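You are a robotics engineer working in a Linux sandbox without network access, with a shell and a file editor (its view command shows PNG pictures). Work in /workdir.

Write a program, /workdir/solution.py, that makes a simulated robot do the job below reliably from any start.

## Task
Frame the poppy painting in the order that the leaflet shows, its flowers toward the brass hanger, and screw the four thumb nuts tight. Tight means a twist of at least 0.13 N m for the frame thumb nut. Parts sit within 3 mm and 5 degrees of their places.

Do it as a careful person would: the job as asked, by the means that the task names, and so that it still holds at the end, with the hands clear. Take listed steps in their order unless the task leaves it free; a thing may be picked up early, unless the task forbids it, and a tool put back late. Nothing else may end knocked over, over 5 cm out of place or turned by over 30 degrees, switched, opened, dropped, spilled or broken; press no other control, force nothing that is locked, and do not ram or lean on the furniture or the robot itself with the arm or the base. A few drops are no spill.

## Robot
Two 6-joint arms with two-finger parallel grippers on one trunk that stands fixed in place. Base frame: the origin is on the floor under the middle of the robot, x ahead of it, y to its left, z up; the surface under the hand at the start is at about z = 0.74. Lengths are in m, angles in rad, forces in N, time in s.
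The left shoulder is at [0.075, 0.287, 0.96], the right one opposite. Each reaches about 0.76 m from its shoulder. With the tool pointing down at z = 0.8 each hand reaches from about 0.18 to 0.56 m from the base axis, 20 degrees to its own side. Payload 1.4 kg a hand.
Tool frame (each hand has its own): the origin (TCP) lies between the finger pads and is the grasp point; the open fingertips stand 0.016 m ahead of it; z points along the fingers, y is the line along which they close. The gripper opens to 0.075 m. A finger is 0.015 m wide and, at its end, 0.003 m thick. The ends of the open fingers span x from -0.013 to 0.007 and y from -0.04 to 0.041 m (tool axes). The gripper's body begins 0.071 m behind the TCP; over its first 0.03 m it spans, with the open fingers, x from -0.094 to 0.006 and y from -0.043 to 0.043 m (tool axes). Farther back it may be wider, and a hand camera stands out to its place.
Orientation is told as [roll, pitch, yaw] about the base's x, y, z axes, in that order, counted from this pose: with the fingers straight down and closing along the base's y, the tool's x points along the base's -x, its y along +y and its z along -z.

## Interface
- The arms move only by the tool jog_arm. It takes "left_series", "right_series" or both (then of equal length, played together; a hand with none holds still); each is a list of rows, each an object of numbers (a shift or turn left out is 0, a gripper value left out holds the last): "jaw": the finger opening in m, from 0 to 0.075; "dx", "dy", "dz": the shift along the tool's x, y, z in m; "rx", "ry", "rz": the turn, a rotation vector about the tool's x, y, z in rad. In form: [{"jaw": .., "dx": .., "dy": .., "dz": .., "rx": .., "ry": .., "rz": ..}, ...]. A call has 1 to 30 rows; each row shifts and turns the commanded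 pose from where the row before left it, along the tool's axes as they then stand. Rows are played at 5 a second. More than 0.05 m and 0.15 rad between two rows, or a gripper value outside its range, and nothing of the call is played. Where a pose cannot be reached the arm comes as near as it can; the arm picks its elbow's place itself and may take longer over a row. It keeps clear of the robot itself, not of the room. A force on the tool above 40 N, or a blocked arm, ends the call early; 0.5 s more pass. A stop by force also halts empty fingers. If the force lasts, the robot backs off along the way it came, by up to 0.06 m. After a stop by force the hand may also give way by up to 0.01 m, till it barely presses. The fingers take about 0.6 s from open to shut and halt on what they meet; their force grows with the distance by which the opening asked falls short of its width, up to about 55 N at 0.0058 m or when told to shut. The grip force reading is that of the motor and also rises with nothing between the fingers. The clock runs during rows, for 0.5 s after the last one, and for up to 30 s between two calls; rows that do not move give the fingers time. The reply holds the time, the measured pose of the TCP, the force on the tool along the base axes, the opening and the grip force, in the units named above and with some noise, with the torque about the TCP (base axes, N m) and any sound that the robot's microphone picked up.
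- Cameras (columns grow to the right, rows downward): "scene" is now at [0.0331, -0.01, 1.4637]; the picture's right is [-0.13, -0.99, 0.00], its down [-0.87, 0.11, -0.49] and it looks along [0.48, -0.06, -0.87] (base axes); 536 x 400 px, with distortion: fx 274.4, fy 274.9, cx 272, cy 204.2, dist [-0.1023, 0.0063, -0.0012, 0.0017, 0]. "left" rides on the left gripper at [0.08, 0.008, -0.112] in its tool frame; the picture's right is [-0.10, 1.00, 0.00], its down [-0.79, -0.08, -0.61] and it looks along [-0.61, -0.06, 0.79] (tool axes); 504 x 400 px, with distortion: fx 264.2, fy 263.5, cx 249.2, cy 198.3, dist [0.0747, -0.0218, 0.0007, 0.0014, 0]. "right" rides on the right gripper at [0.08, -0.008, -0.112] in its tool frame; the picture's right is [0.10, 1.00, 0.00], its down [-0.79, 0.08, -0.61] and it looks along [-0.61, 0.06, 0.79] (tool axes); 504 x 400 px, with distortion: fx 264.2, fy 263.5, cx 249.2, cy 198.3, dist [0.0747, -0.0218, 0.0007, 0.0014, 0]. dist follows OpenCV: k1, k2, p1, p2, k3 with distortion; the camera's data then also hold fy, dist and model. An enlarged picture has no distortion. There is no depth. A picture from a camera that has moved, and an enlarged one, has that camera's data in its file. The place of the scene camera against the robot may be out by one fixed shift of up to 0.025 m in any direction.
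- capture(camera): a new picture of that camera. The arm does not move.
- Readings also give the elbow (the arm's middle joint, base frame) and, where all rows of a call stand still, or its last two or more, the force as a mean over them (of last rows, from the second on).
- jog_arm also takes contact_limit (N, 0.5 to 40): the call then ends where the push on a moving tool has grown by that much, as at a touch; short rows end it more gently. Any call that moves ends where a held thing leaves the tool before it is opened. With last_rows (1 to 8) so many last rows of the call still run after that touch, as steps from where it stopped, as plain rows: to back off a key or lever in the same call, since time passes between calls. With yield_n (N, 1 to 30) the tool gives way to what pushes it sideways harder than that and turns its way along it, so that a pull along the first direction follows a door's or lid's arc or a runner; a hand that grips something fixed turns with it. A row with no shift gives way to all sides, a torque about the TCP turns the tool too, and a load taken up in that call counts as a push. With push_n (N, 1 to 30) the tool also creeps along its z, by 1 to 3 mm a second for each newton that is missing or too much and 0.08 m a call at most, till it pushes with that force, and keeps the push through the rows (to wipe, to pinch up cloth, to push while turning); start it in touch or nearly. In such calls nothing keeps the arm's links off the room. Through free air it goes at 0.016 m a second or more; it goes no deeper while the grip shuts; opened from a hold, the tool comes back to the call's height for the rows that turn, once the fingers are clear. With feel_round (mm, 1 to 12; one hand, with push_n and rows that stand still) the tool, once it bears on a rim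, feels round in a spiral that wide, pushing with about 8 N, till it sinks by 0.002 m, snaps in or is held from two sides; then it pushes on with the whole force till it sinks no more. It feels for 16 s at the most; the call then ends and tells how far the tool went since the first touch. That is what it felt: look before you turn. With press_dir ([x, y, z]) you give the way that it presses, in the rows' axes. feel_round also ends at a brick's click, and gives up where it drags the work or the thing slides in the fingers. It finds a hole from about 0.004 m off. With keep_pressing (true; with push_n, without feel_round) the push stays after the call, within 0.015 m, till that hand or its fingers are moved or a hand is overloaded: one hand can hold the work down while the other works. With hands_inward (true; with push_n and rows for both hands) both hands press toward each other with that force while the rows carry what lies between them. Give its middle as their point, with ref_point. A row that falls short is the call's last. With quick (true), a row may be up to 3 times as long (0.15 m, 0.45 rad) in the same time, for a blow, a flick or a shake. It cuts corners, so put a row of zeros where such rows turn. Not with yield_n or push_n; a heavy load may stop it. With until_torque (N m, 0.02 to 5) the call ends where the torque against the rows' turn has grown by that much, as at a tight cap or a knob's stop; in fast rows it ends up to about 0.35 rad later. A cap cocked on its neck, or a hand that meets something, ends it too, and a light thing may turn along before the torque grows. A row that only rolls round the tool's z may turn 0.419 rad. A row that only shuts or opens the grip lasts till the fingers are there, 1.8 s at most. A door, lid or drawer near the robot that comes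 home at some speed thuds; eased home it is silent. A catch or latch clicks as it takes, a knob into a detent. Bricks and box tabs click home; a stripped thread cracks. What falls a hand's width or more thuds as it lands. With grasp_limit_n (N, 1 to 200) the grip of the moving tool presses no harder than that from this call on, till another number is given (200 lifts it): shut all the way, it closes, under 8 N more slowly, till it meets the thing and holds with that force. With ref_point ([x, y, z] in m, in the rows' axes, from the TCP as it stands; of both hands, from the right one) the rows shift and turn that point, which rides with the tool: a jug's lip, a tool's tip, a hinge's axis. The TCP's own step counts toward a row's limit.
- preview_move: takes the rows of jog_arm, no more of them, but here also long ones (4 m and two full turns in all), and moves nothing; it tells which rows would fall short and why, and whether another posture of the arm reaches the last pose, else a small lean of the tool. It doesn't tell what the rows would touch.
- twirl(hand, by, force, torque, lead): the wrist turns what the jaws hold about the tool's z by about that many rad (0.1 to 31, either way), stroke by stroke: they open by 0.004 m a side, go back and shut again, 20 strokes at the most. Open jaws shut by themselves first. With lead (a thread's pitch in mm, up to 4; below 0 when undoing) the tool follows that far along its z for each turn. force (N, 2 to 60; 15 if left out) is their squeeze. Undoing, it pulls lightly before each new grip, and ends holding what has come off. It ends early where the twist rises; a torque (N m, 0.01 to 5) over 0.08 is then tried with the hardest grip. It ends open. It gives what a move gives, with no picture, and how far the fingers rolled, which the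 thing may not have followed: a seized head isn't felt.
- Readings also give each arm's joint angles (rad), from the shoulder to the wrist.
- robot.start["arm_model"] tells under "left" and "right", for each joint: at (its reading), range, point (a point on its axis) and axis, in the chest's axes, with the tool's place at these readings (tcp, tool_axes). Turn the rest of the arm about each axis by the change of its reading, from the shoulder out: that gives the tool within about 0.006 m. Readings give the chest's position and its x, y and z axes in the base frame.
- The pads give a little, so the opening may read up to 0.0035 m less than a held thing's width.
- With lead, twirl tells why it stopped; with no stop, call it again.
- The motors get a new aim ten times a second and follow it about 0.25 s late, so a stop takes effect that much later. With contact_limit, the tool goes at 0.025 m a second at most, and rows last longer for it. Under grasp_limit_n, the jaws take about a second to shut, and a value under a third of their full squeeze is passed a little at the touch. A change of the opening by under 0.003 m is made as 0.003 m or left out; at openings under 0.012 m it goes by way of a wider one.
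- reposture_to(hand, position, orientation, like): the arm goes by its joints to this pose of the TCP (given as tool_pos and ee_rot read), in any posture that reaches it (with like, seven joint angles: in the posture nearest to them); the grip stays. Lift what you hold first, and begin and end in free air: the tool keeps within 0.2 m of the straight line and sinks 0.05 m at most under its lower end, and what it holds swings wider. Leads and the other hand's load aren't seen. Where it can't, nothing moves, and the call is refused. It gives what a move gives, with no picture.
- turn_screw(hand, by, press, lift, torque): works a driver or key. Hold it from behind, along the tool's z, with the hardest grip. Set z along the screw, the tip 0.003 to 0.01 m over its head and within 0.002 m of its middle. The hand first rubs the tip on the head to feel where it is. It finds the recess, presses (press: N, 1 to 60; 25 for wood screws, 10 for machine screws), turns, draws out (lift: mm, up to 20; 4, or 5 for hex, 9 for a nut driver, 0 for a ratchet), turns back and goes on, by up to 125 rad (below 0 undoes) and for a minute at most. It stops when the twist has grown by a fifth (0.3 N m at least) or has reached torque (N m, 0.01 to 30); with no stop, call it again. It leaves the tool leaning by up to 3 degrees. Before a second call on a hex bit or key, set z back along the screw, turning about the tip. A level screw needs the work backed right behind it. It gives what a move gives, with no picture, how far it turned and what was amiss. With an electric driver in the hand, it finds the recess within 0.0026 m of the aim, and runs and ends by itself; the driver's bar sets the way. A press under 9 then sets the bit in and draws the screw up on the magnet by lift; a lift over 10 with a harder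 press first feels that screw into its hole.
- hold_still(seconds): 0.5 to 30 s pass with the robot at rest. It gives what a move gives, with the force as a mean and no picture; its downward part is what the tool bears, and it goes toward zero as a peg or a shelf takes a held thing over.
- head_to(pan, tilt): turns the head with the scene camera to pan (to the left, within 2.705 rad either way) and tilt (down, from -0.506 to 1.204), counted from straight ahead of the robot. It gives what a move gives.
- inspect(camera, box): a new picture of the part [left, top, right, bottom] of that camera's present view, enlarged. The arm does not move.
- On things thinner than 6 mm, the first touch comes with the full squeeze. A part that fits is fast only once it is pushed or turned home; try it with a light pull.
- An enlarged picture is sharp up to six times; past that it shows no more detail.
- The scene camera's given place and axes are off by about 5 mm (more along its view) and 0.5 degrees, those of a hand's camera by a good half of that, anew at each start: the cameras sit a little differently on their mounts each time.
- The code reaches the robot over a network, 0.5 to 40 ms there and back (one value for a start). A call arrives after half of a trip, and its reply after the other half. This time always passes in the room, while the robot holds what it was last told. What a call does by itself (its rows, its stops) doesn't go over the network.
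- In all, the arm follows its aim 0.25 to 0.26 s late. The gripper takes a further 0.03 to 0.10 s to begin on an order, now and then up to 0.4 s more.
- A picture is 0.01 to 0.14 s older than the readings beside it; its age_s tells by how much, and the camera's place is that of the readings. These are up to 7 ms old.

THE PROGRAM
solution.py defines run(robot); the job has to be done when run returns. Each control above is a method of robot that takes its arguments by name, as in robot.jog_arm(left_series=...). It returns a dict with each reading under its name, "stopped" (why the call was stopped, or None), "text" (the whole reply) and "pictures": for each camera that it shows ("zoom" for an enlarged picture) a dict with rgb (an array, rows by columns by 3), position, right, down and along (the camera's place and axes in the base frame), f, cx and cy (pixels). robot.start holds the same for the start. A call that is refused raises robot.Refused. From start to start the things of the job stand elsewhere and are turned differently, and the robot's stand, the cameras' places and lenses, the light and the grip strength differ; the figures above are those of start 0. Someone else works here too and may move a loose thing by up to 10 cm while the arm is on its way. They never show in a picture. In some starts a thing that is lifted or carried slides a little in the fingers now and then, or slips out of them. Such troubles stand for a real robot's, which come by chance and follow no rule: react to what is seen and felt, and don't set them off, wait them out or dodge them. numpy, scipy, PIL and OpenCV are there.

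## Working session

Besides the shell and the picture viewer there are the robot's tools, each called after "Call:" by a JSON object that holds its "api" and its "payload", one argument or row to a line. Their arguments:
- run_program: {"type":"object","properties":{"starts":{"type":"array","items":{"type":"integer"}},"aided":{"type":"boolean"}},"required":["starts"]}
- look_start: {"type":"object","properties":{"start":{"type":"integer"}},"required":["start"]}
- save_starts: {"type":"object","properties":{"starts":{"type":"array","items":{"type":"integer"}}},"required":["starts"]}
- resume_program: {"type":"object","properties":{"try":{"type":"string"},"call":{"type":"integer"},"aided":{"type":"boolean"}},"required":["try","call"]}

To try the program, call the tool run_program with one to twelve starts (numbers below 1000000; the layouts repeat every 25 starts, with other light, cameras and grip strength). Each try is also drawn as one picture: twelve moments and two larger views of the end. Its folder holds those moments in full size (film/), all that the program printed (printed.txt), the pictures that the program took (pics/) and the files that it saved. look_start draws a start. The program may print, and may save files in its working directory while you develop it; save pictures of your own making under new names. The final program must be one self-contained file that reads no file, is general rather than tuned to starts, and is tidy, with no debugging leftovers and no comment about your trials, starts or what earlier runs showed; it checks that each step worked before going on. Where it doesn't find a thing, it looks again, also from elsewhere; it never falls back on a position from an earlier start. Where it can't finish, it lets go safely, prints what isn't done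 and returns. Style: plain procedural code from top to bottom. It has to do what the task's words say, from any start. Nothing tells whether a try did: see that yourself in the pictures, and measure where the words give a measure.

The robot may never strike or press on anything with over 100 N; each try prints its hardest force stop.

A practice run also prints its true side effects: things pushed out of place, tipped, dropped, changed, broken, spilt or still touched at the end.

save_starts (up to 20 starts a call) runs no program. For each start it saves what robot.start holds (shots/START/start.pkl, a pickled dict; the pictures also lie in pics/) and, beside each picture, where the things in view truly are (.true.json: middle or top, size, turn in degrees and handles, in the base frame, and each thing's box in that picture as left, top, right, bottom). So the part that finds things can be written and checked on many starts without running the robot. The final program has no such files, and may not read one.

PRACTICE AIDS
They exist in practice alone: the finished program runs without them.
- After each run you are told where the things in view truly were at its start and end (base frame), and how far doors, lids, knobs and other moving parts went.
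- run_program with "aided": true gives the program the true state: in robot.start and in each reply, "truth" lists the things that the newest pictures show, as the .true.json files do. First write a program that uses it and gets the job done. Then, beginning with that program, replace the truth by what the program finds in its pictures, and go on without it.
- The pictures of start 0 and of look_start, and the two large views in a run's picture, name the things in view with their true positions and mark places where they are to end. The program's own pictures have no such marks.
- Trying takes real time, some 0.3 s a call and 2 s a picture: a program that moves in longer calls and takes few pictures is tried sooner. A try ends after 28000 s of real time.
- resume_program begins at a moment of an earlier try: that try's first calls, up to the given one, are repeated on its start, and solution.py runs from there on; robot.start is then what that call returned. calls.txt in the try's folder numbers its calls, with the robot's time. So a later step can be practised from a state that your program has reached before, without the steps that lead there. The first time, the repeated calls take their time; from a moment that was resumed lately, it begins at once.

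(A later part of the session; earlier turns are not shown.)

```bash
cd /workdir/dev && cat act.py find.py shove.py
```

```text
# ---------------------------------------------------------------- going about

PARK = {'left': pose([0.21, 0.35, 1.0], tool_axes(0.3, 0.25)), 'right': pose([0.19, -0.47, 1.0], tool_axes(-0.9, 0.25))}


def obstacles(but=()):
    return scenery(but) + W.room


def corners_of(name):
    boxes = solids(W.parts[name])
    return np.array(list(itertools.product(*zip(boxes[:, :3].min(0), boxes[:, 3:].max(0)))))


def place_of(name):
    return W.parts[name]['T'][:3, 3]


def bearing(hand, point):
    return np.arctan2(*(point - shoulder(hand))[1::-1])


def reach_to(hand, points):
    return norm((points - shoulder(hand))[..., :2], axis=-1)


def travel(hand, T, jaw=None):
    """Swing by the joints to a pose, raised on the way as far as hand and load need to pass over things."""
    arm = W.arms[hand]
    start = arm.goal.copy()
    arm.fix = np.eye(4)
    end = joints_for(hand, T)[0]
    rough = [forward(hand, start + (end - start) * s) for s in np.linspace(0, 1, 9)]
    length = sum(max(norm(gap(a, b)[:3]), 0.33 * norm(gap(a, b)[3:])) for a, b in zip(rough, rough[1:]))
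    share = np.linspace(0, 1, int(length / (0.025 if arm.load else 0.035)) + 4)
    eased = 0.5 * share + 0.5 * share ** 2 * (3 - 2 * share)
    poses = np.array([modelled(hand, start + (end - start) * s, 0, arm.model) for s in eased])
    points, things = hand_points(arm.jaw), obstacles(arm.load[:1] if arm.load else ())
    if arm.load:
        low, high = corners_of(arm.load[0])[[0, -1]]
        spread = np.stack(np.meshgrid(*[np.linspace(a, b, n) for a, b, n in zip(low, high, (11, 9, 2))]), -1)
        points = np.vstack([points, apply(arm.load[1], spread.reshape(-1, 3))])
    X = points @ np.swapaxes(poses[:, :3, :3], 1, 2) + poses[:, None, :3, 3]
    lifts = np.arange(0, 0.16, 0.015)
    room = np.array([np.minimum(distance(X + lift * UP, things), X[..., 2] + lift - TABLE - 0.015).min(1) for lift in lifts])
    wanted = np.minimum(0.018, np.interp(share, [0, 0.25, 0.75, 1], [room[0, 0], 0.018, 0.018, room[0, -1]]))
    lift = lifts[np.minimum(room - wanted + 0.001, 0).argmax(0)]
    lift = np.array([(lift - 0.015 * np.abs(np.arange(len(lift)) - k)).max() for k in range(len(lift))])
    path = [joints_for(hand, shifted(P, up * UP))[0] for P, up in zip(poses, lift)]
    path += [joints_for(hand, shifted(T, up * UP))[0] for up in np.arange(lift[-1] - 0.015, -0.001, -0.015)]
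    trail('travel', hand, T[:3, 3] * 1000, lift=lift.max(), room=(room - wanted).max(0).min(), margin=joints_for(hand, T)[1])
    if follow(hand, path, jaw):
        raise Setback(f'the {hand} arm was stopped on its way')
    take_up_miss(hand, 0.6)


def rise(hand, height, step=0.012):
    line(hand, shifted(intended(hand), height * UP), step)


def park(hand, aside=0.0):
    """Take a hand out of the scene camera's way. One that holds something only turns aside."""
    arm, T = W.arms[hand], tool(hand)
    if arm.load:
        angle = (0.45 if hand == 'left' else -0.6) * abs(aside) - 0.6 * (hand == 'right') - bearing(hand, T[:3, 3])
        travel(hand, about(shoulder(hand), rz(angle), max(0.86 - T[2, 3], 0) * UP) @ T)
    elif aside or not arm.parked:
        travel(hand, about(shoulder(hand), rz(SIDE[hand] * aside)) @ PARK[hand], OPEN)
        arm.parked = not aside


def use(hand):
    park('left' if hand == 'right' else 'right')
    W.last = hand


def hand_views(hand, views):
    return [dict(view, T=tool(hand) @ W.arms[hand].camera) for view in views]


def fit_part(thing, views, others, spread, reaches, pivot=(0, 0, 0)):
    """Lay a part's outline on the pictures. spread holds how far it may move along and about its own axes.

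    Returns its pose, the share of the outline that was found and the number of points found.
    """
    axes = np.kron(np.eye(2), thing['T'][:3, :3])
    covariance = axes @ np.diag(np.maximum(spread, 1e-5) ** 2) @ axes.T
    motion, share, count, _ = align(views, [thing], others, apply(thing['T'], pivot), covariance, reaches)
    return motion @ thing['T'], share, count


def refit(name, views, spread, reaches=(8, 5, 3, 2), pivot=(0, 0, 0)):
    """Correct a part's pose by the pictures. Returns whether they show it."""
    thing = W.parts[name]
    T, share, count = fit_part(thing, views, scenery([name]), spread, reaches, pivot)
    trail('refit', name, gap(thing['T'], T) * 1000, share=share, count=count, views=views, things=([dict(thing, T=T)], scenery([name])))
    if share > 0.4 and count > 20:
        thing['T'] = T
    return share > 0.4 and count > 20


def sight(hand, name):
    """Look with a hand's camera, and make the hand's pose agree with a part's."""
    view = capture(hand)
    locate(hand, [view], [name])
    return hand_views(hand, [view])[0]


def first_sight(hand, name):
    """After a journey, find the hand's pose among all parts and make sure that this one is still there."""
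    view = capture(hand)
    locate(hand, [view], wide=0.06, study=True)
    refit(name, hand_views(hand, [view]), [0.005, 0.005, 0, 0, 0, 0.04], (12, 8, 5, 3))
    if not (locate(hand, [view], [name]) or locate(hand, [view], [name], wide=0.04)):
        raise Setback(f'the {name} is not where it was')
    return hand_views(hand, [view])[0]


def hold(hand, name):
    W.arms[hand].load = (name, inv(tool(hand)) @ W.parts[name]['T'])


def grasp(hand, width, force):
    """Shut the fingers on something of this width."""
    arm = W.arms[hand]
    set_jaw(hand, 0.0, 6, grasp_limit_n=force)
    arm.taken = tool(hand)
    trail('jaw', arm.jaw, width, _T['last'][hand + '_grip_force'])
    if not -0.004 < arm.jaw - width < 0.003:
        raise Setback('the fingers did not close on the part')


def grip_border(hand, name, T, width, force):
    """Come down over a border, to the tool pose T in the part's axes, and take hold of it."""
    def over(height=0.014):
        return shifted(W.parts[name]['T'] @ T, height * UP)

    use(hand)
    travel(hand, over(0.045), width + 0.01)
    first_sight(hand, name)
    settle(hand, over, 0.02 * UP, lambda: norm(miss_of(hand, over())[:2]) < 0.002, lambda: sight(hand, name), 3)
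    line(hand, over(0), 0.004)
    trail('at grip', miss_of(hand, over(0)) * 1000)
    grasp(hand, width, force)
    hold(hand, name)

# ---------------------------------------------------------------- finding the parts on the table

CELL = 0.002
GRID = np.stack(np.meshgrid(np.arange(0.13, 0.9, CELL), np.arange(-0.66, 0.62, CELL), indexing='ij'), -1)


def from_above(views, z):
    """The table seen from above at a height: the log of each cell's colour over the bare table's."""
    X = np.dstack([GRID, np.full(GRID.shape[:2], z)])
    image, best = np.zeros(X.shape, np.float32), np.zeros(X.shape[:2])
    for view in views:
        uv, size = project(view, X), np.array(view['rgb'].shape[1::-1])
        merit = view['f'][0] * np.clip(np.minimum(uv, size - 1 - uv).min(-1), 0, 30)
        colour = np.log(sample(cv2.GaussianBlur(view['rgb'], (0, 0), 0.6), uv) + 4)
        both = (merit > 0) & (best > 0) & (image[..., 1] > 4.2)
        if both.any():
            colour += np.median((image - colour)[both], 0)
        image, best = np.where((merit > best)[..., None], colour, image), np.maximum(best, merit)
    x, y = GRID[..., 0] - 0.5, GRID[..., 1]
    waves = np.stack([1 + 0 * x, x, y, x * x, x * y, y * y], -1)
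    middle = (np.abs(x) < 0.25) & (np.abs(y) < 0.42)
    table = np.median(image[middle], 0)
    for limit in (0.25, 0.16, 0.12):
        change = image - table
        bare = (np.abs(change.mean(-1)) < limit) & (np.ptp(change, axis=-1) < limit) & (np.abs(y) < 0.55) & (x < 0.35)
        table = waves @ np.linalg.lstsq(waves[bare][::7], image[bare][::7], rcond=None)[0]
    return (image - table).astype(np.float32)


def evidence(image):
    """How much each cell looks like each material, from 0 to 1."""
    r, g, b = np.moveaxis(image, -1, 0)
    green = g - r - cv2.medianBlur(g - r, 5)
    return {'red': ramp(r - g, 0.55, 0.85), 'yellow': ramp(g - b, 0.45, 0.8), 'blue': ramp(b - r, 0.8, 1.2),
            'white': ramp(b, -0.05, 0.15) * ramp(b - r, 0.05, 0.14),
            'walnut': ramp(-g, 0.45, 0.75) * ramp(r - g, 0.05, 0.2) * ramp(g - r, -0.8, -0.6),
            'green': ramp(green, 0.02, 0.1) * ramp(g - r, 0.02, 0.1)}


def cells_in(T, cells=GRID):
    """The sizes of the x and the y of cells, in a part's axes."""
    return np.moveaxis(np.abs((cells - T[:2, 3]) @ T[:2, :2]), -1, 0)


def pattern(kind, yaw):
    """Weights that sum a part's material where it should be, less where it should not."""
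    half = int((0.03 if kind == 'nut' else 0.135) / CELL)
    x, y = cells_in(pose(R=rz(yaw)), (np.stack(np.mgrid[-half:half + 1, -half:half + 1], -1)) * CELL)
    large = kind in ('frame', 'back')
    depth = np.minimum((FRAME_X if large else SHEET_X) - x, (FRAME_Y if large else SHEET_Y) - y)
    width = {'frame': 0.028, 'back': WALL_W, 'pane': 0.003, 'painting': 0.02}.get(kind) or BORDER.get(kind, [1])[0]
    if kind == 'nut':
        depth = NUT_R - np.hypot(x, y)
    on = (depth > -0.001) & (depth < width)
    outside, inside = (depth < -0.004) & (depth > -0.012), (depth > width + 0.004) & (depth < width + 0.018)
    if kind == 'back':
        gaps = (x < GAP_X) | (y < GAP_Y)
        on, inside = on & ~gaps, (depth > 0) & ((x < GAP_X - 0.005) | (y < GAP_Y - 0.005)) & (depth < width)
    if kind == 'painting':
        on, inside = depth > 0, inside & False
    return (on / on.sum() - 0.7 * outside / outside.sum() - 0.7 * inside / max(inside.sum(), 1)).astype(np.float32)


def covered(T, half_x, half_y):
    x, y = cells_in(T)
    return (x < half_x) & (y < half_y)


MATERIAL = {'frame': 'walnut', 'back': 'walnut', 'red': 'red', 'gilt': 'yellow', 'cream': 'white', 'painting': 'white',
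            'pane': 'green', 'nut': 'yellow'}


def spot(kind, maps, z, allowed=True):
    """The pose at which a part's pattern fits best, and how well, from 0 to 1."""
    best = (0.0, pose())
    for yaw in [0.0] if kind == 'nut' else np.radians(np.arange(0, 180, 2 if kind == 'pane' else 4)):
        score = cv2.filter2D(maps[MATERIAL[kind]], -1, pattern(kind, yaw), borderType=cv2.BORDER_CONSTANT) * allowed
        k = np.unravel_index(score.argmax(), score.shape)
        if score[k] > best[0]:
            best = (score[k], flat(*GRID[k], z, yaw))
    return best


def upright(kind, T, maps, image):
    """The pose turned so that its y points to the hanger or the flowers, and how clearly that shows."""
    if kind == 'back':
        tabs = [maps['yellow'][covered(T @ pose([0, s * (FRAME_Y + 0.014), 0]), 0.014, 0.014)].mean() for s in (1, -1)]
        lead = (tabs[0] - tabs[1]) / 0.15
    else:
        inside = covered(T, SHEET_X - 0.008, SHEET_Y - 0.008)
        r, g, b = (image[inside] - np.median(image[inside], 0)).T
        y = (GRID[inside] - T[:2, 3]) @ T[:2, 1]
        lead = np.subtract(*[np.average(y, weights=w + 1e-6) for w in (ramp(r - g, 0.2, 0.5), ramp(g - (r + b) / 2, 0.03, 0.1) * (g > r))]) / 0.008
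    return T @ flat(0, 0, 0, np.pi * (lead < 0)), abs(lead)


def footprint(name, margin):
    low, high = corners_of(name)[[0, -1]]
    return covered(W.parts[name]['T'] @ pose((low + high) / 2), *(high - low)[:2] / 2 + margin)


STAND = box(pose(), -0.3, 0.165, -0.43, 0.43, 0.7, 0.9)


def find_room(maps, free):
    """What the arms keep clear of: the robot's own stand, the side wall, the leaflet and other people's things."""
    widest = max(apply(W.parts[n]['T'], corners_of(n))[:, 1].max() for n in W.parts)
    room = W.room[:3]
    if len(room) < 3:
        paper = cv2.morphologyEx(((maps['white'] > 0.5) & free).astype(np.uint8), cv2.MORPH_CLOSE, np.ones((9, 9)))
        paper = cv2.morphologyEx(paper, cv2.MORPH_OPEN, np.ones((7, 45)))
        foot = np.where(paper * (GRID[..., 0] > 0.5) * (np.abs(GRID[..., 1]) < 0.42), GRID[..., 0], 0.9).min(0)
        x, y = foot.min(), GRID[0, foot < foot.min() + 0.04, 1]
        room = [STAND, box(pose(), -0.3, 1, max(0.43, widest + 0.02), 1, 0.7, 1.5),
                box(pose([x - 0.003, 0, TABLE], ry(0.45)), 0, 0.1, y.min() - 0.01, y.max() + 0.01, 0, 0.3)]
    free &= (GRID[..., 0] < room[2]['T'][0, 3]) | (GRID[..., 1] < room[2]['blocks'][0, 1])
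    bright = cv2.dilate(((maps['red'] + maps['blue'] > 0.5) & free).astype(np.uint8), np.ones((3, 3)))
    count, labels = cv2.connectedComponents(bright)
    for k in range(1, count):
        middle, size, angle = cv2.minAreaRect(GRID[labels == k].astype(np.float32))
        if min(size) > 0.018:
            a, b = np.array(size) / 2 + 0.02 * np.eye(2)[np.argmax(size)]
            room.append(box(flat(*middle, TABLE, np.radians(angle)), -a, a, -b, b, 0, 0.022))
    return room


def views_of(name, views):
    """The enlarged views that show most of a part."""
    X = apply(W.parts[name]['T'], corners_of(name))
    shown = np.array([in_view(view, project(view, X), 4).mean() for view in views])
    return [views[k] for k in np.argsort(-shown)[:1 if shown.max() == 1 else 3] if shown[k] > 0] or views


def level_scene(views):
    """Correct the scene camera's height and tilt until the parts, by their apparent sizes, lie on the table."""
    middle, rows, heights = np.array([0.45, 0.0, TABLE]), list(np.diag([0.1, 0.25, 0.25])), [0.0] * 3
    for name in ['back'] + LAYERS:
        thing = W.parts[name]
        motion, share, _, _ = align(views_of(name, views), [thing], scenery([name]), thing['T'][:3, 3],
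                                    [0.02, 0.02, 0.02, 1e-5, 1e-5, 0.04], (10, 6, 3, 2))
        place = (motion @ thing['T'])[:3, 3]
        rows.append(share * np.r_[1, place[:2] - middle[:2]])
        heights.append(share * (place[2] - thing['T'][2, 3]))
    up, slope_x, slope_y = np.linalg.lstsq(np.array(rows), heights, rcond=None)[0]
    trail('level', np.array(heights[3:]) * 1000, np.array([up, slope_x, slope_y]) * 1000)
    before, after = W.scene['T'], inv(about(middle, turn([slope_y, -slope_x, 0]), up * UP)) @ W.scene['T']
    for thing in scenery():
        uv = project(dict(W.scene, T=before), thing['T'][:3, 3])
        thing['T'] = pose(on_level(dict(W.scene, T=after), uv, thing['T'][2, 3]), thing['T'][:3, :3])
    for view in views + [W.scene]:
        view['T'] = after
    W.scene_fix = W.scene_fix @ inv(before) @ after


def on_back(name):
    return {name, 'back'} <= set(W.parts) and norm((place_of(name) - place_of('back'))[:2]) < 0.06


def find_parts(views):
    """Place the back and the layers that wait on the table. Returns the names of those that did not show."""
    image, missing = from_above([W.scene] + views, TABLE + REST_H + 0.003), []
    maps, free = evidence(image), GRID[..., 0] < 0.78
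    names = [n for n in ('frame', 'back', 'red', 'gilt', 'cream', 'painting', 'pane') if n not in W.laid + held()
             and not (n != 'back' and on_back(n))]
    for name in names:
        framed = name == 'back' and 'frame' not in names + held()
        score, T = spot('frame' if framed else name, maps, TABLE + REST_H * (name in THICK), free)
        if name in ('back', 'painting'):
            T, lead = upright(name, T, maps, image)
            score *= lead > 0.5
        trail('spot', name, T[:2, 3] * 1000, np.degrees(yaw_of(T)), score=score)
        if score > (0.2 if name == 'pane' else 0.45):
            W.parts.setdefault(name, part(name, T))['T'] = T
            free &= ~footprint(name, 0.03)
        else:
            missing.append(name)
    if not (missing or 'pane rest' in W.parts):
        level_scene(views)
        level_scene(views)
    for name in names:
        if name not in missing:
            refit(name, views_of(name, views), [0.004, 0.004, 0, 0, 0, 0.03])
        if name in THICK and not missing:
            W.parts.setdefault(name + ' rest', part('rest', shifted(W.parts[name]['T'], -REST_H * UP)))
    return missing


def find_nuts(views):
    """Place the loose nuts, and what else stands about. Returns the names of the nuts that did not show."""
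    for name in [n for n in W.parts if W.parts[n]['kind'] == 'nut' and n not in held()]:
        del W.parts[name]
    maps = evidence(from_above([W.scene] + views, TABLE + 0.009))
    free = ~np.any([footprint(n, 0.008) for n in W.parts if W.parts[n]['kind'] != 'rest'], 0)
    W.room = find_room(maps, free)
    names = [f'nut {k}' for k in range(4) if f'nut {k}' not in W.laid + held()]
    for name in names:
        score, T = spot('nut', maps, TABLE, free)
        trail('spot nut', T[:2, 3] * 1000, score=score)
        if score > 0.4:
            W.parts[name] = part('nut', T)
            free &= ~footprint(name, 0.008)
            refit(name, views_of(name, views), [0.003, 0.003, 0, 0, 0, 0], (5, 3, 2))
    return [name for name in names if name not in W.parts]


def survey():
    """Find everything in the scene camera's pictures. If something does not show, look from elsewhere."""
    for aside, pan, tilt in ((0, -0.1, 1.04), (0.12, -0.3, 1.15), (-0.35, 0.1, 0.95), (0, -0.1, 1.04)):
        for hand in SIDE:
            park(hand, aside)
        W.robot.head_to(pan=pan, tilt=tilt)
        W.scene = view_of(W.robot.capture(camera='scene')['pictures']['scene'])
        W.scene['T'] = W.scene['T'] @ W.scene_fix
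        views = [enlarge('scene', [x, y, TABLE + 0.01] + SQUARE * [0.18, 0.19, 0])
                 for x in (0.34, 0.66) for y in (0.29, -0.08, -0.45)]
        missing = find_parts(views) or find_nuts(views)
        trail('SURVEY', missing, views=[W.scene], things=(scenery(), []))
        if not missing:
            return
    raise Setback('cannot find the ' + ', the '.join(missing))


# ---------------------------------------------------------------- sliding the back to where the hands can work

SLIDE_STEP = np.array([0.0125, 0.0125, np.pi / 24])


def route(ending, judge):
    """The cheapest way to slide the back between the other things, as poses.

    ending gives a cost for stopping at each of many poses, and judge a further one for the best place at each turn.
    """
    B = W.parts['back']['T']
    axes = [np.arange(-16, 9), np.arange(-20, 21), np.arange(-24, 24)]
    x, y, yaw = np.moveaxis(np.stack(np.meshgrid(*axes, indexing='ij'), -1) * SLIDE_STEP + [*B[:2, 3], yaw_of(B)], -1, 0)
    poses = pose(np.stack([x, y, TABLE + 0 * x], -1), spin(2, yaw))
    free = np.min([distance(np.dstack([GRID, np.full(GRID.shape[:2], TABLE + z)]), obstacles(['back']))
                   for z in (0.005, 0.0155)], 0).astype(np.float32)
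    foot = np.vstack([lattice((0.5, 1 / 16), (0.5, 1 / 12)) * [2 * FRAME_X, 2 * FRAME_Y],
                      [[s * 0.012, FRAME_Y + 0.024] for s in (1, -1)]])
    room = np.zeros(x.shape)
    for k in range(x.shape[2]):
        cells = (poses[:, :, k, None, :2, 3] + foot @ poses[0, 0, k, :2, :2].T - GRID[0, 0]) / CELL
        room[:, :, k] = sample(free, cells[..., ::-1]).min(-1)
    nearest = np.minimum(*[reach_to(hand, poses[..., :3, 3]) for hand in SIDE])
    toll = 1 + 4 * (np.maximum(0.018 - room, 0) / 0.012) ** 3 + (np.maximum(nearest - 0.59, 0) / 0.015) ** 2
    index, links = np.arange(x.size).reshape(x.shape), []
    for move in itertools.product((-1, 0, 1), repeat=3):
        a, b = index[1:-1, 1:-1].ravel(), np.roll(index, move, (0, 1, 2))[1:-1, 1:-1].ravel()
        links.append([norm(move * SLIDE_STEP * [1, 1, 0.08]) * (toll.flat[a] + toll.flat[b]) / 2, a, b])
    weights, a, b = map(np.concatenate, zip(*links))
    cost, before = dijkstra(sparse.csr_matrix((weights, (a, b)), (x.size,) * 2), True, index[16, 20, 24], True)
    cost = cost.reshape(x.shape) + ending(poses) + 0.03 * toll
    ends = [index[..., k].flat[cost[..., k].argmin()] for k in range(0, x.shape[2], 2)]
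    path = [min(ends, key=lambda end: cost.flat[end] + judge(poses.reshape(-1, 4, 4)[end]))]
    while before[path[-1]] >= 0:
        path.append(before[path[-1]])
    path = np.column_stack([x.flat[path[::-1]], y.flat[path[::-1]], np.unwrap(yaw.flat[path[::-1]])])
    path[1:-1] = (path[:-2] + 2 * path[1:-1] + path[2:]) / 4
    return np.array([flat(px, py, TABLE, angle) for px, py, angle in path])


def longest_slide(path):
    """The hand and the grip that can follow a path farthest, and the number of its poses."""
    framed = 'frame' in W.laid
    grips = border_grips('frame' if framed else 'back')
    G = np.array([shifted(grip.T, WALL_H * framed * UP) for grip in grips])
    costs, best = np.array([grip.cost for grip in grips]), (-1, None, None, 0, 0)
    for hand in SIDE:
        poses = path @ G[:, None]
        score = ease(hand, [(poses, grips[0].width + 0.01, obstacles(['back'])), (shifted(poses, 0.04 * UP), 0, None)])
        score = np.minimum.accumulate(score, 1)
        merit = np.where(score > 0.1, np.arange(len(path)) + 2 * score - 2 * costs[:, None] + 0.5 * (hand == W.last), -1)
        k, last = np.unravel_index(merit.argmax(), merit.shape)
        if merit[k, last] > best[0]:
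            best = (merit[k, last], hand, G[k], grips[k].width, last + 1)
    return best[1:]


def slide_back(ending, judge):
    """Slide the back, empty or framed, in as many grips as it takes, to where the cost of ending is low."""
    for _ in range(5):
        path = route(ending, judge)
        hand, G, width, count = longest_slide(path)
        trail('SLIDE', hand, count, len(path), path[-1][:2, 3] * 1000, np.degrees(yaw_of(path[-1])))
        if count < 2:
            return
        grip_border(hand, 'back', G, width, 40)
        through(hand, [T for A, B in zip(path, path[1:count]) for T in steps(A @ G, B @ G, 0.012)])
        set_jaw(hand, width + 0.01, 3)
        W.arms[hand].load = None
        W.parts['back']['T'] = flat(*place_of('back')[:2], TABLE, yaw_of(W.parts['back']['T']))
        rise(hand, 0.05)
        first_sight(hand, 'back')
        true_pose('back')
        if count == len(path):
            return
```

```bash
cd /workdir/dev && cat lay.py
```

```text
# ---------------------------------------------------------------- the layers

PINCHED = ('painting', 'pane')


def pickings(name):
    """For each hand, the grips that can pick a layer up where it lies, each with its ease and its angles."""
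    T, things = W.parts[name]['T'], obstacles(LAYERS[:LAYERS.index(name) + 1])
    grips, picks = (pinch_grips(name), pinch_picks) if name in PINCHED else (border_grips(name), border_picks)
    return {hand: [(grip, *pick) for grip, *pick in zip(grips, *picks(hand, grips, T, things)) if pick[0] > 0]
            for hand in SIDE}


def choose(name, picks, B):
    """The easiest way to lay a layer into the back, if that stands at B. None if there is no way."""
    ways = []
    things = obstacles(LAYERS[:LAYERS.index(name) + 1] + ['back']) + [dict(W.parts['back'], T=B)]
    for hand, flip in itertools.product([hand for hand in picks if picks[hand]], (0, np.pi)[:1 + (name != 'painting')]):
        grips, seat = [pick[0] for pick in picks[hand]], flat(0, 0, SEAT[name], flip)
        if name in PINCHED:
            places = pinch_places(hand, grips, B @ seat, things)
        else:
            places = border_picks(hand, grips, B @ flat(0, 0, WALL_H + 0.002, flip), things)
        for (grip, a, *pick), b, *place in zip(picks[hand], *places):
            awkward = grip.cost + (0.2 * (sum(pick) + place[0]) + 30 * place[2] - 0.45 if name in PINCHED else 0)
            if b > 0:
                ways.append(SimpleNamespace(hand=hand, grip=grip, seat=seat, pick=pick, place=place,
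                                            score=min(a, b) - awkward + 0.03 * (hand == W.last)))
    return max(ways, key=lambda way: way.score, default=None)


def place_back():
    """If the hands cannot easily lay everything into the back where it stands, turn it and bring it nearer."""
    picks = {name: pickings(name) for name in LAYERS}

    def hardship(B, names=PINCHED):
        ways = [choose(name, picks[name], B) for name in names]
        return 1 - min(way.score if way else -2 for way in ways)

    def ending(poses):
        return 6 * np.maximum(np.maximum(*[reach_to(hand, poses[..., :3, 3]) for hand in SIDE]) - 0.56, 0)

    trail('WAYS', [round(float(hardship(W.parts['back']['T'], [name])), 2) for name in LAYERS])
    if hardship(W.parts['back']['T'], LAYERS) > 0.55:
        slide_back(ending, lambda B: 3 * hardship(B))


def measure_load(hand, name, view=None):
    """See how a held part sits in the fingers: a pinched sheet by the scene camera, others by the hand's own."""
    carry_loads()
    pivot = inv(W.arms[hand].load[1])[:3, 3]
    if name in PINCHED:
        near = on_back(name)
        view = enlarge('scene', np.vstack([apply(W.parts[n]['T'], corners_of(n)) for n in [name] + ['back'] * int(near)]), 0.08)
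        if near:
            motion = align([view], [W.parts['back']], scenery(['back']), place_of('back'),
                           [0.003, 0.003, 1e-5, 1e-5, 1e-5, 0.01], (8, 5, 3, 2))[0]
            view['T'] = inv(motion) @ view['T']
        seen = refit(name, [view], [0.003, 0.003, 0.0003, 0.01, 0.01, 0.04], (14, 8, 5, 3, 2), pivot)
    else:
        seen = refit(name, [view or capture(hand)], [0.002, 0.002, 0.002, 0.03, 0.03, 0.02], (10, 6, 4, 3, 2), pivot)
    hold(hand, name)
    return seen


def take_by_border(hand, name, way):
    grip_border(hand, name, way.grip.T, way.grip.width, 200 if name == 'frame' else 15)
    rise(hand, 0.045, 0.008)
    measure_load(hand, name)


def pinch_path(grip, dips, jaws, tilts, count=11):
    """Poses in a sheet's axes, and openings, with the lower finger under the sheet's edge; each goes from .. to."""
    rows = np.column_stack([np.linspace(*span, count) for span in (dips, jaws, tilts)])
    return np.array([under_edge(grip, *row) for row in rows]), rows[:, 1]


def take_by_pinch(hand, name, way):
    """Reach under a sheet's edge, nip it lightly, tip it up until it lies flat between the fingers and lift it."""
    arm, grip, (dip, tilt) = W.arms[hand], way.grip, way.pick

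    def at(back, height=0.0):
        return shifted(W.parts[name]['T'] @ scoop(grip, dip, back), height * UP)

    use(hand)
    travel(hand, at(0.018, 0.04), PINCH_JAW)
    first_sight(hand, name)
    line(hand, at(0.022, 0.008), 0.008)
    take_up_miss(hand, 0.7)
    sight(hand, name)
    line(hand, at(0.016), 0.003)
    line(hand, at(0), 0.004)
    sight(hand, name)
    trail('scooped', miss_of(hand, at(0)) * 1000)
    T, nip = W.parts[name]['T'], OVERLAP * np.tan(dip) + THICK[name]
    through(hand, steps(intended(hand), T @ under_edge(grip, dip, nip), 0.0015), [PINCH_JAW, nip + 0.003], grasp_limit_n=5)
    set_jaw(hand, 0.0, 6)
    arm.taken = tool(hand)
    trail('nipped', arm.jaw, nip)
    poses = T @ pinch_path(grip, (dip, tilt), (nip, THICK[name]), (0.0, tilt))[0]
    if through(hand, poses):
        line(hand, poses[-1], 0.005)
    set_jaw(hand, 0.0, 4, grasp_limit_n=30)
    trail('closed', arm.jaw)
    if arm.jaw < 0.0005:
        raise Setback(f'the fingers missed the {name}')
    arm.load = (name, inv(grip.T))
    rise(hand, 0.035, 0.01)
    measure_load(hand, name)
    trail('load', gap(np.eye(4), grip.T @ arm.load[1]) * 1000)


def holding_at(hand, T):
    """The tool's pose that puts the held part at a pose in the back's axes."""
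    return W.parts['back']['T'] @ T @ inv(W.arms[hand].load[1])


def come_over(hand, name, T, point, back, near):
    """Bring the held part to a pose in the back's axes, until the cameras show a point of it near its goal."""
    arm = W.arms[hand]

    def near_enough():
        miss = miss_of(hand, holding_at(hand, T), apply(arm.load[1], point))
        trail('over', name, miss * 1000)
        return norm(miss[:3] * [1, 1, 0.4]) + 0.06 * abs(miss[5]) < near

    travel(hand, shifted(holding_at(hand, T), (STUD_H + 0.025 - apply(T, point)[2]) * UP))
    measure_load(hand, name, first_sight(hand, 'back'))
    settle(hand, lambda: holding_at(hand, T), W.parts['back']['T'][:3, :3] @ back, near_enough,
           lambda: measure_load(hand, name, sight(hand, 'back')), 6)


def lay_in(hand, name, way):
    """Dip one corner of a sheet into the pocket, slide it to the side wall, push its edge to the far wall and let go."""
    arm, side = W.arms[hand], way.grip.side
    edge = edge_frame(side)
    tilt = way.place[0] if name in PINCHED else 0.008 / half_length(side)
    sign = -1 if (inv(edge) @ way.grip.T)[1, 0] > 0 else 1
    roll, low = sign * 0.005 / half_length(side + 1), max(SEAT[name] - 0.002, WALL_H - 0.008)
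    corner = apply(edge, [2 * half_length(side), -sign * half_length(side + 1), 0])
    axes = (way.seat @ edge)[:3, :3] * [1, -sign, 1]

    def sheet(ahead, aside, height, tilt=tilt, roll=0.0):
        return shifted(way.seat @ tipped(side, tilt, roll), axes @ [ahead, aside, height - SEAT[name]])

    come_over(hand, name, sheet(-0.004, -0.003, WALL_H + 0.004, roll=roll), corner, axes @ [0, -0.002, 0.022], 0.002)
    mark(name + '_over')
    marks = [sheet(-0.004, -0.003, low, roll=roll), sheet(-0.004, 0.004, low, roll=roll), sheet(-0.003, 0.003, low),
             sheet(0.005, 0.002, low)]
    marks.append(sheet(0.005, 0.002, SEAT[name] - 0.0005) if name in PINCHED else sheet(0.005, 0.002, SEAT[name] + 0.003, 0))
    marks = [intended(hand)] + [holding_at(hand, T) for T in marks]
    through(hand, [T for A, B in zip(marks, marks[1:]) for T in steps(A, B, 0.002) + [B]])
    true_pose(name)
    W.parts['back']['T'] = W.parts['back']['T'] @ pose(axes @ [0.003, 0.001, 0])
    load, arm.load = arm.load[1], None
    if name in PINCHED:
        poses, jaws = pinch_path(way.grip, (tilt, way.place[1]), (0.013, 0.02), (tilt, letting_go(name, side, way.place[2])))
        poses = W.parts['back']['T'] @ shifted(way.seat @ poses, 0.002 * axes[:, 0]) @ inv(load @ way.grip.T)
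        set_jaw(hand, 0.013, 3)
        through(hand, poses[1:], jaws[1:])
        line(hand, poses[-1] @ pose([0, 0, -0.022]), 0.003)
    else:
        set_jaw(hand, way.grip.width + 0.007, 3)
    W.parts[name]['T'] = W.parts['back']['T'] @ way.seat
    rise(hand, 0.04)


def in_back(name, points):
    return apply(inv(W.parts['back']['T']) @ W.parts[name]['T'], points)


def lay_on(hand, name, way):
    """Lower the frame over the studs."""
    holes = SQUARE * [STUD_X, STUD_Y, 0]
    for _ in range(6):
        come_over(hand, name, shifted(way.seat, (STUD_H + 0.003 - WALL_H) * UP), np.zeros(3), 0.015 * UP, 0.0009)
        mark(name + '_over')
        rise(hand, STUD_H - 0.008 - in_back(name, holes)[:, 2].mean(), 0.002)
        measure_load(hand, name, sight(hand, 'back'))
        trail('tops', in_back(name, holes)[:, 2] * 1000)
        true_pose(name)
        if in_back(name, holes)[:, 2].max() < STUD_H - 0.002:
            break
        rise(hand, 0.03, 0.006)
    else:
        raise Setback('the frame does not go over the studs')
    rise(hand, WALL_H - 0.001 - in_back(name, holes)[:, 2].mean(), 0.003)
    W.arms[hand].load = None
    set_jaw(hand, way.grip.width + 0.007, 3)
    W.parts[name]['T'] = W.parts['back']['T'] @ way.seat
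    rise(hand, 0.05)


def viewpoint(hand, side):
    """A tool pose to the left or right of the line from the shoulder, from which the camera sees into the back."""
    arm, middle = W.arms[hand], place_of('back')
    aside, lean, short, up = np.array(list(itertools.product((0.3, 0.55, 0.8, 1.05), (-0.1, 0.1, 0.3, 0.5),
                                                             (-0.03, 0, 0.03, 0.06), (0.09, 0.12)))).T
    heading = bearing(hand, middle) + side * aside
    poses = pose(middle + np.column_stack([-short * np.cos(heading), -short * np.sin(heading), up]), tool_axes(heading, lean))
    rim = apply(W.parts['back']['T'], lattice((1, 0.5), (1, 0.5), (0, 1)) * [FRAME_X, FRAME_Y, 0] + WALL_H * UP)
    blind = finger_mask(dict(arm.whole, T=arm.camera), np.eye(4), OPEN)
    uv = np.array([project(dict(arm.whole, T=T @ arm.camera), rim) for T in poses])
    shown = (in_view(arm.whole, uv, 5) & (sample(blind, uv) < 0.5)).mean(1)
    able = np.minimum(ease(hand, [(poses, OPEN, obstacles())]), 0.3)
    return poses[(3 * able + shown + 0.25 * aside - 0.3 * lean - 2 * up - short).argmax()]


def examine(hand, name):
    """Look into the back from two sides and find how the newest layer lies: in its seat, or on one wall or two."""
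    views, thing = [], W.parts[name]
    lying = inv(W.parts['back']['T']) @ thing['T']
    for T in sorted([viewpoint(hand, side) for side in (1, -1)], key=lambda T: norm(gap(tool(hand), T)[3:])):
        travel(hand, T, OPEN)
        first_sight(hand, 'back')
        thing['T'] = W.parts['back']['T'] @ lying
        view = enlarge(hand, apply(W.parts['back']['T'], corners_of('back')))
        locate(hand, [view], ['back'])
        views.append(dict(view, T=inv(W.parts['back']['T']) @ tool(hand) @ W.arms[hand].camera))
    B, fits = W.parts['back']['T'], []
    views = [dict(view, T=B @ view['T']) for view in views]
    step = 0.006 if name == 'frame' else WALL_H - SEAT[name]
    for i, j in itertools.product((0, 1, -1), repeat=2):
        share = 0.5 if i and j else 1.0
        guess = pose([0.002 * i, 0.002 * j, SEAT[name] + step * (0.75 if i and j else 0.5 * bool(i or j))],
                     turn(np.array([j / SHEET_Y, -i / SHEET_X, 0]) * step / 2 * share))
        guess = B @ guess @ flat(0, 0, 0, np.round(yaw_of(lying) / np.pi) * np.pi)
        fits.append(fit_part(dict(thing, T=guess), views, scenery([name]), [0.003, 0.003, 0.002, 0.03, 0.03, 0.03], (12, 7, 4, 2)))
    thing['T'], share, count = max(fits, key=lambda fit: fit[1] * fit[2])
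    over, high = overhang(name)
    trail('SEAT', name, 'over', over.mean(1) * 1000, 'high', high.mean(1) * 1000, [round(float(f[1]), 2) for f in fits], share=share, count=count, views=views, things=([thing], scenery([name])))
    true_pose(name)
    if share < 0.35 or count < 60:
        raise Setback(f'the {name} is not in the back')
    return high.max() < max(0.5 * step, 0.0018)


def overhang(name):
    """For each side of the pocket, how far a sheet reaches over its wall and how high it lies there, at both ends."""
    ends = [apply(inv(edge_frame(side)), in_back(name, SQUARE * [SHEET_X, SHEET_Y, 0])) for side in range(4)]
    ends = np.array([sorted(e[np.argsort(e[:, 0])[:2]].tolist(), key=lambda p: p[1]) for e in ends])
    return -ends[..., 0] - 0.001, ends[..., 2] - SEAT[name]


def nudge(name):
    """Push a sheet that lies on a wall into the pocket, through that wall's gap."""
    over, high = overhang(name)
    side = int((over.mean(1) + 0.3 * high.mean(1)).argmax())
    start = max(over[side].max(), 0) + 0.006
    poses, costs = pushes(side, 0.006 * np.sign(over[side, 1] - over[side, 0]), start)
    inward, things = edge_frame(side)[:3, 0], obstacles([name])
    stages = [(W.parts['back']['T'] @ shifted(poses, d), 0, things) for d in (0 * UP, (start + 0.003) * inward, 0.04 * UP)]
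    scores = {hand: ease(hand, stages) - costs + 0.2 * (hand == W.last) for hand in SIDE}
    hand = max(scores, key=lambda hand: scores[hand].max())
    T = poses[scores[hand].argmax()]
    trail('NUDGE', name, hand, side, start, scores[hand].max())

    def at(ahead, height):
        return W.parts['back']['T'] @ shifted(T, ahead * inward + height * UP)

    use(hand)
    travel(hand, at(0, 0.04), 0.0)
    first_sight(hand, 'back')
    settle(hand, lambda: at(0, 0.012), 0.02 * UP, lambda: norm(miss_of(hand, at(0, 0.012))[:3]) < 0.002,
           lambda: sight(hand, 'back'), 3)
    line(hand, at(0, 0), 0.004)
    line(hand, at(start + 0.003, 0), 0.002)
    line(hand, at(start - 0.005, 0), 0.003)
    rise(hand, 0.05)


def stack(name):
    """Lay one layer in its place and see that it lies there. From then on it counts as a part of the back."""
    if not (held() or on_back(name)):
        W.way = choose(name, pickings(name), W.parts['back']['T'])
        if not W.way:
            raise Setback(f'no hand can bring the {name} to the back')
        trail('WAY', name, W.way.hand, W.way.score, W.way.grip.side, np.degrees(W.way.pick + W.way.place), W.way.grip.cost)
        (take_by_pinch if name in PINCHED else take_by_border)(W.way.hand, name, W.way)
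    if held():
        (lay_on if name == 'frame' else lay_in)(W.way.hand, name, W.way)
    mark(name + '_laid')
    for attempt in range(7):
        if examine(W.last, name):
            break
        if name == 'frame' or attempt == 6:
            raise Setback(f'the {name} does not lie flat')
        nudge(name)
    back, blocks = W.parts['back'], W.parts.pop(name)['blocks'] + SEAT[name] * np.r_[UP, UP, 0, 0]
    if name == 'frame':
        back['blocks'] = np.vstack([back['blocks'], blocks])
    else:
        back['filling'] = back['filling'] + list(blocks)
    W.laid.append(name)
    mark(name)
```

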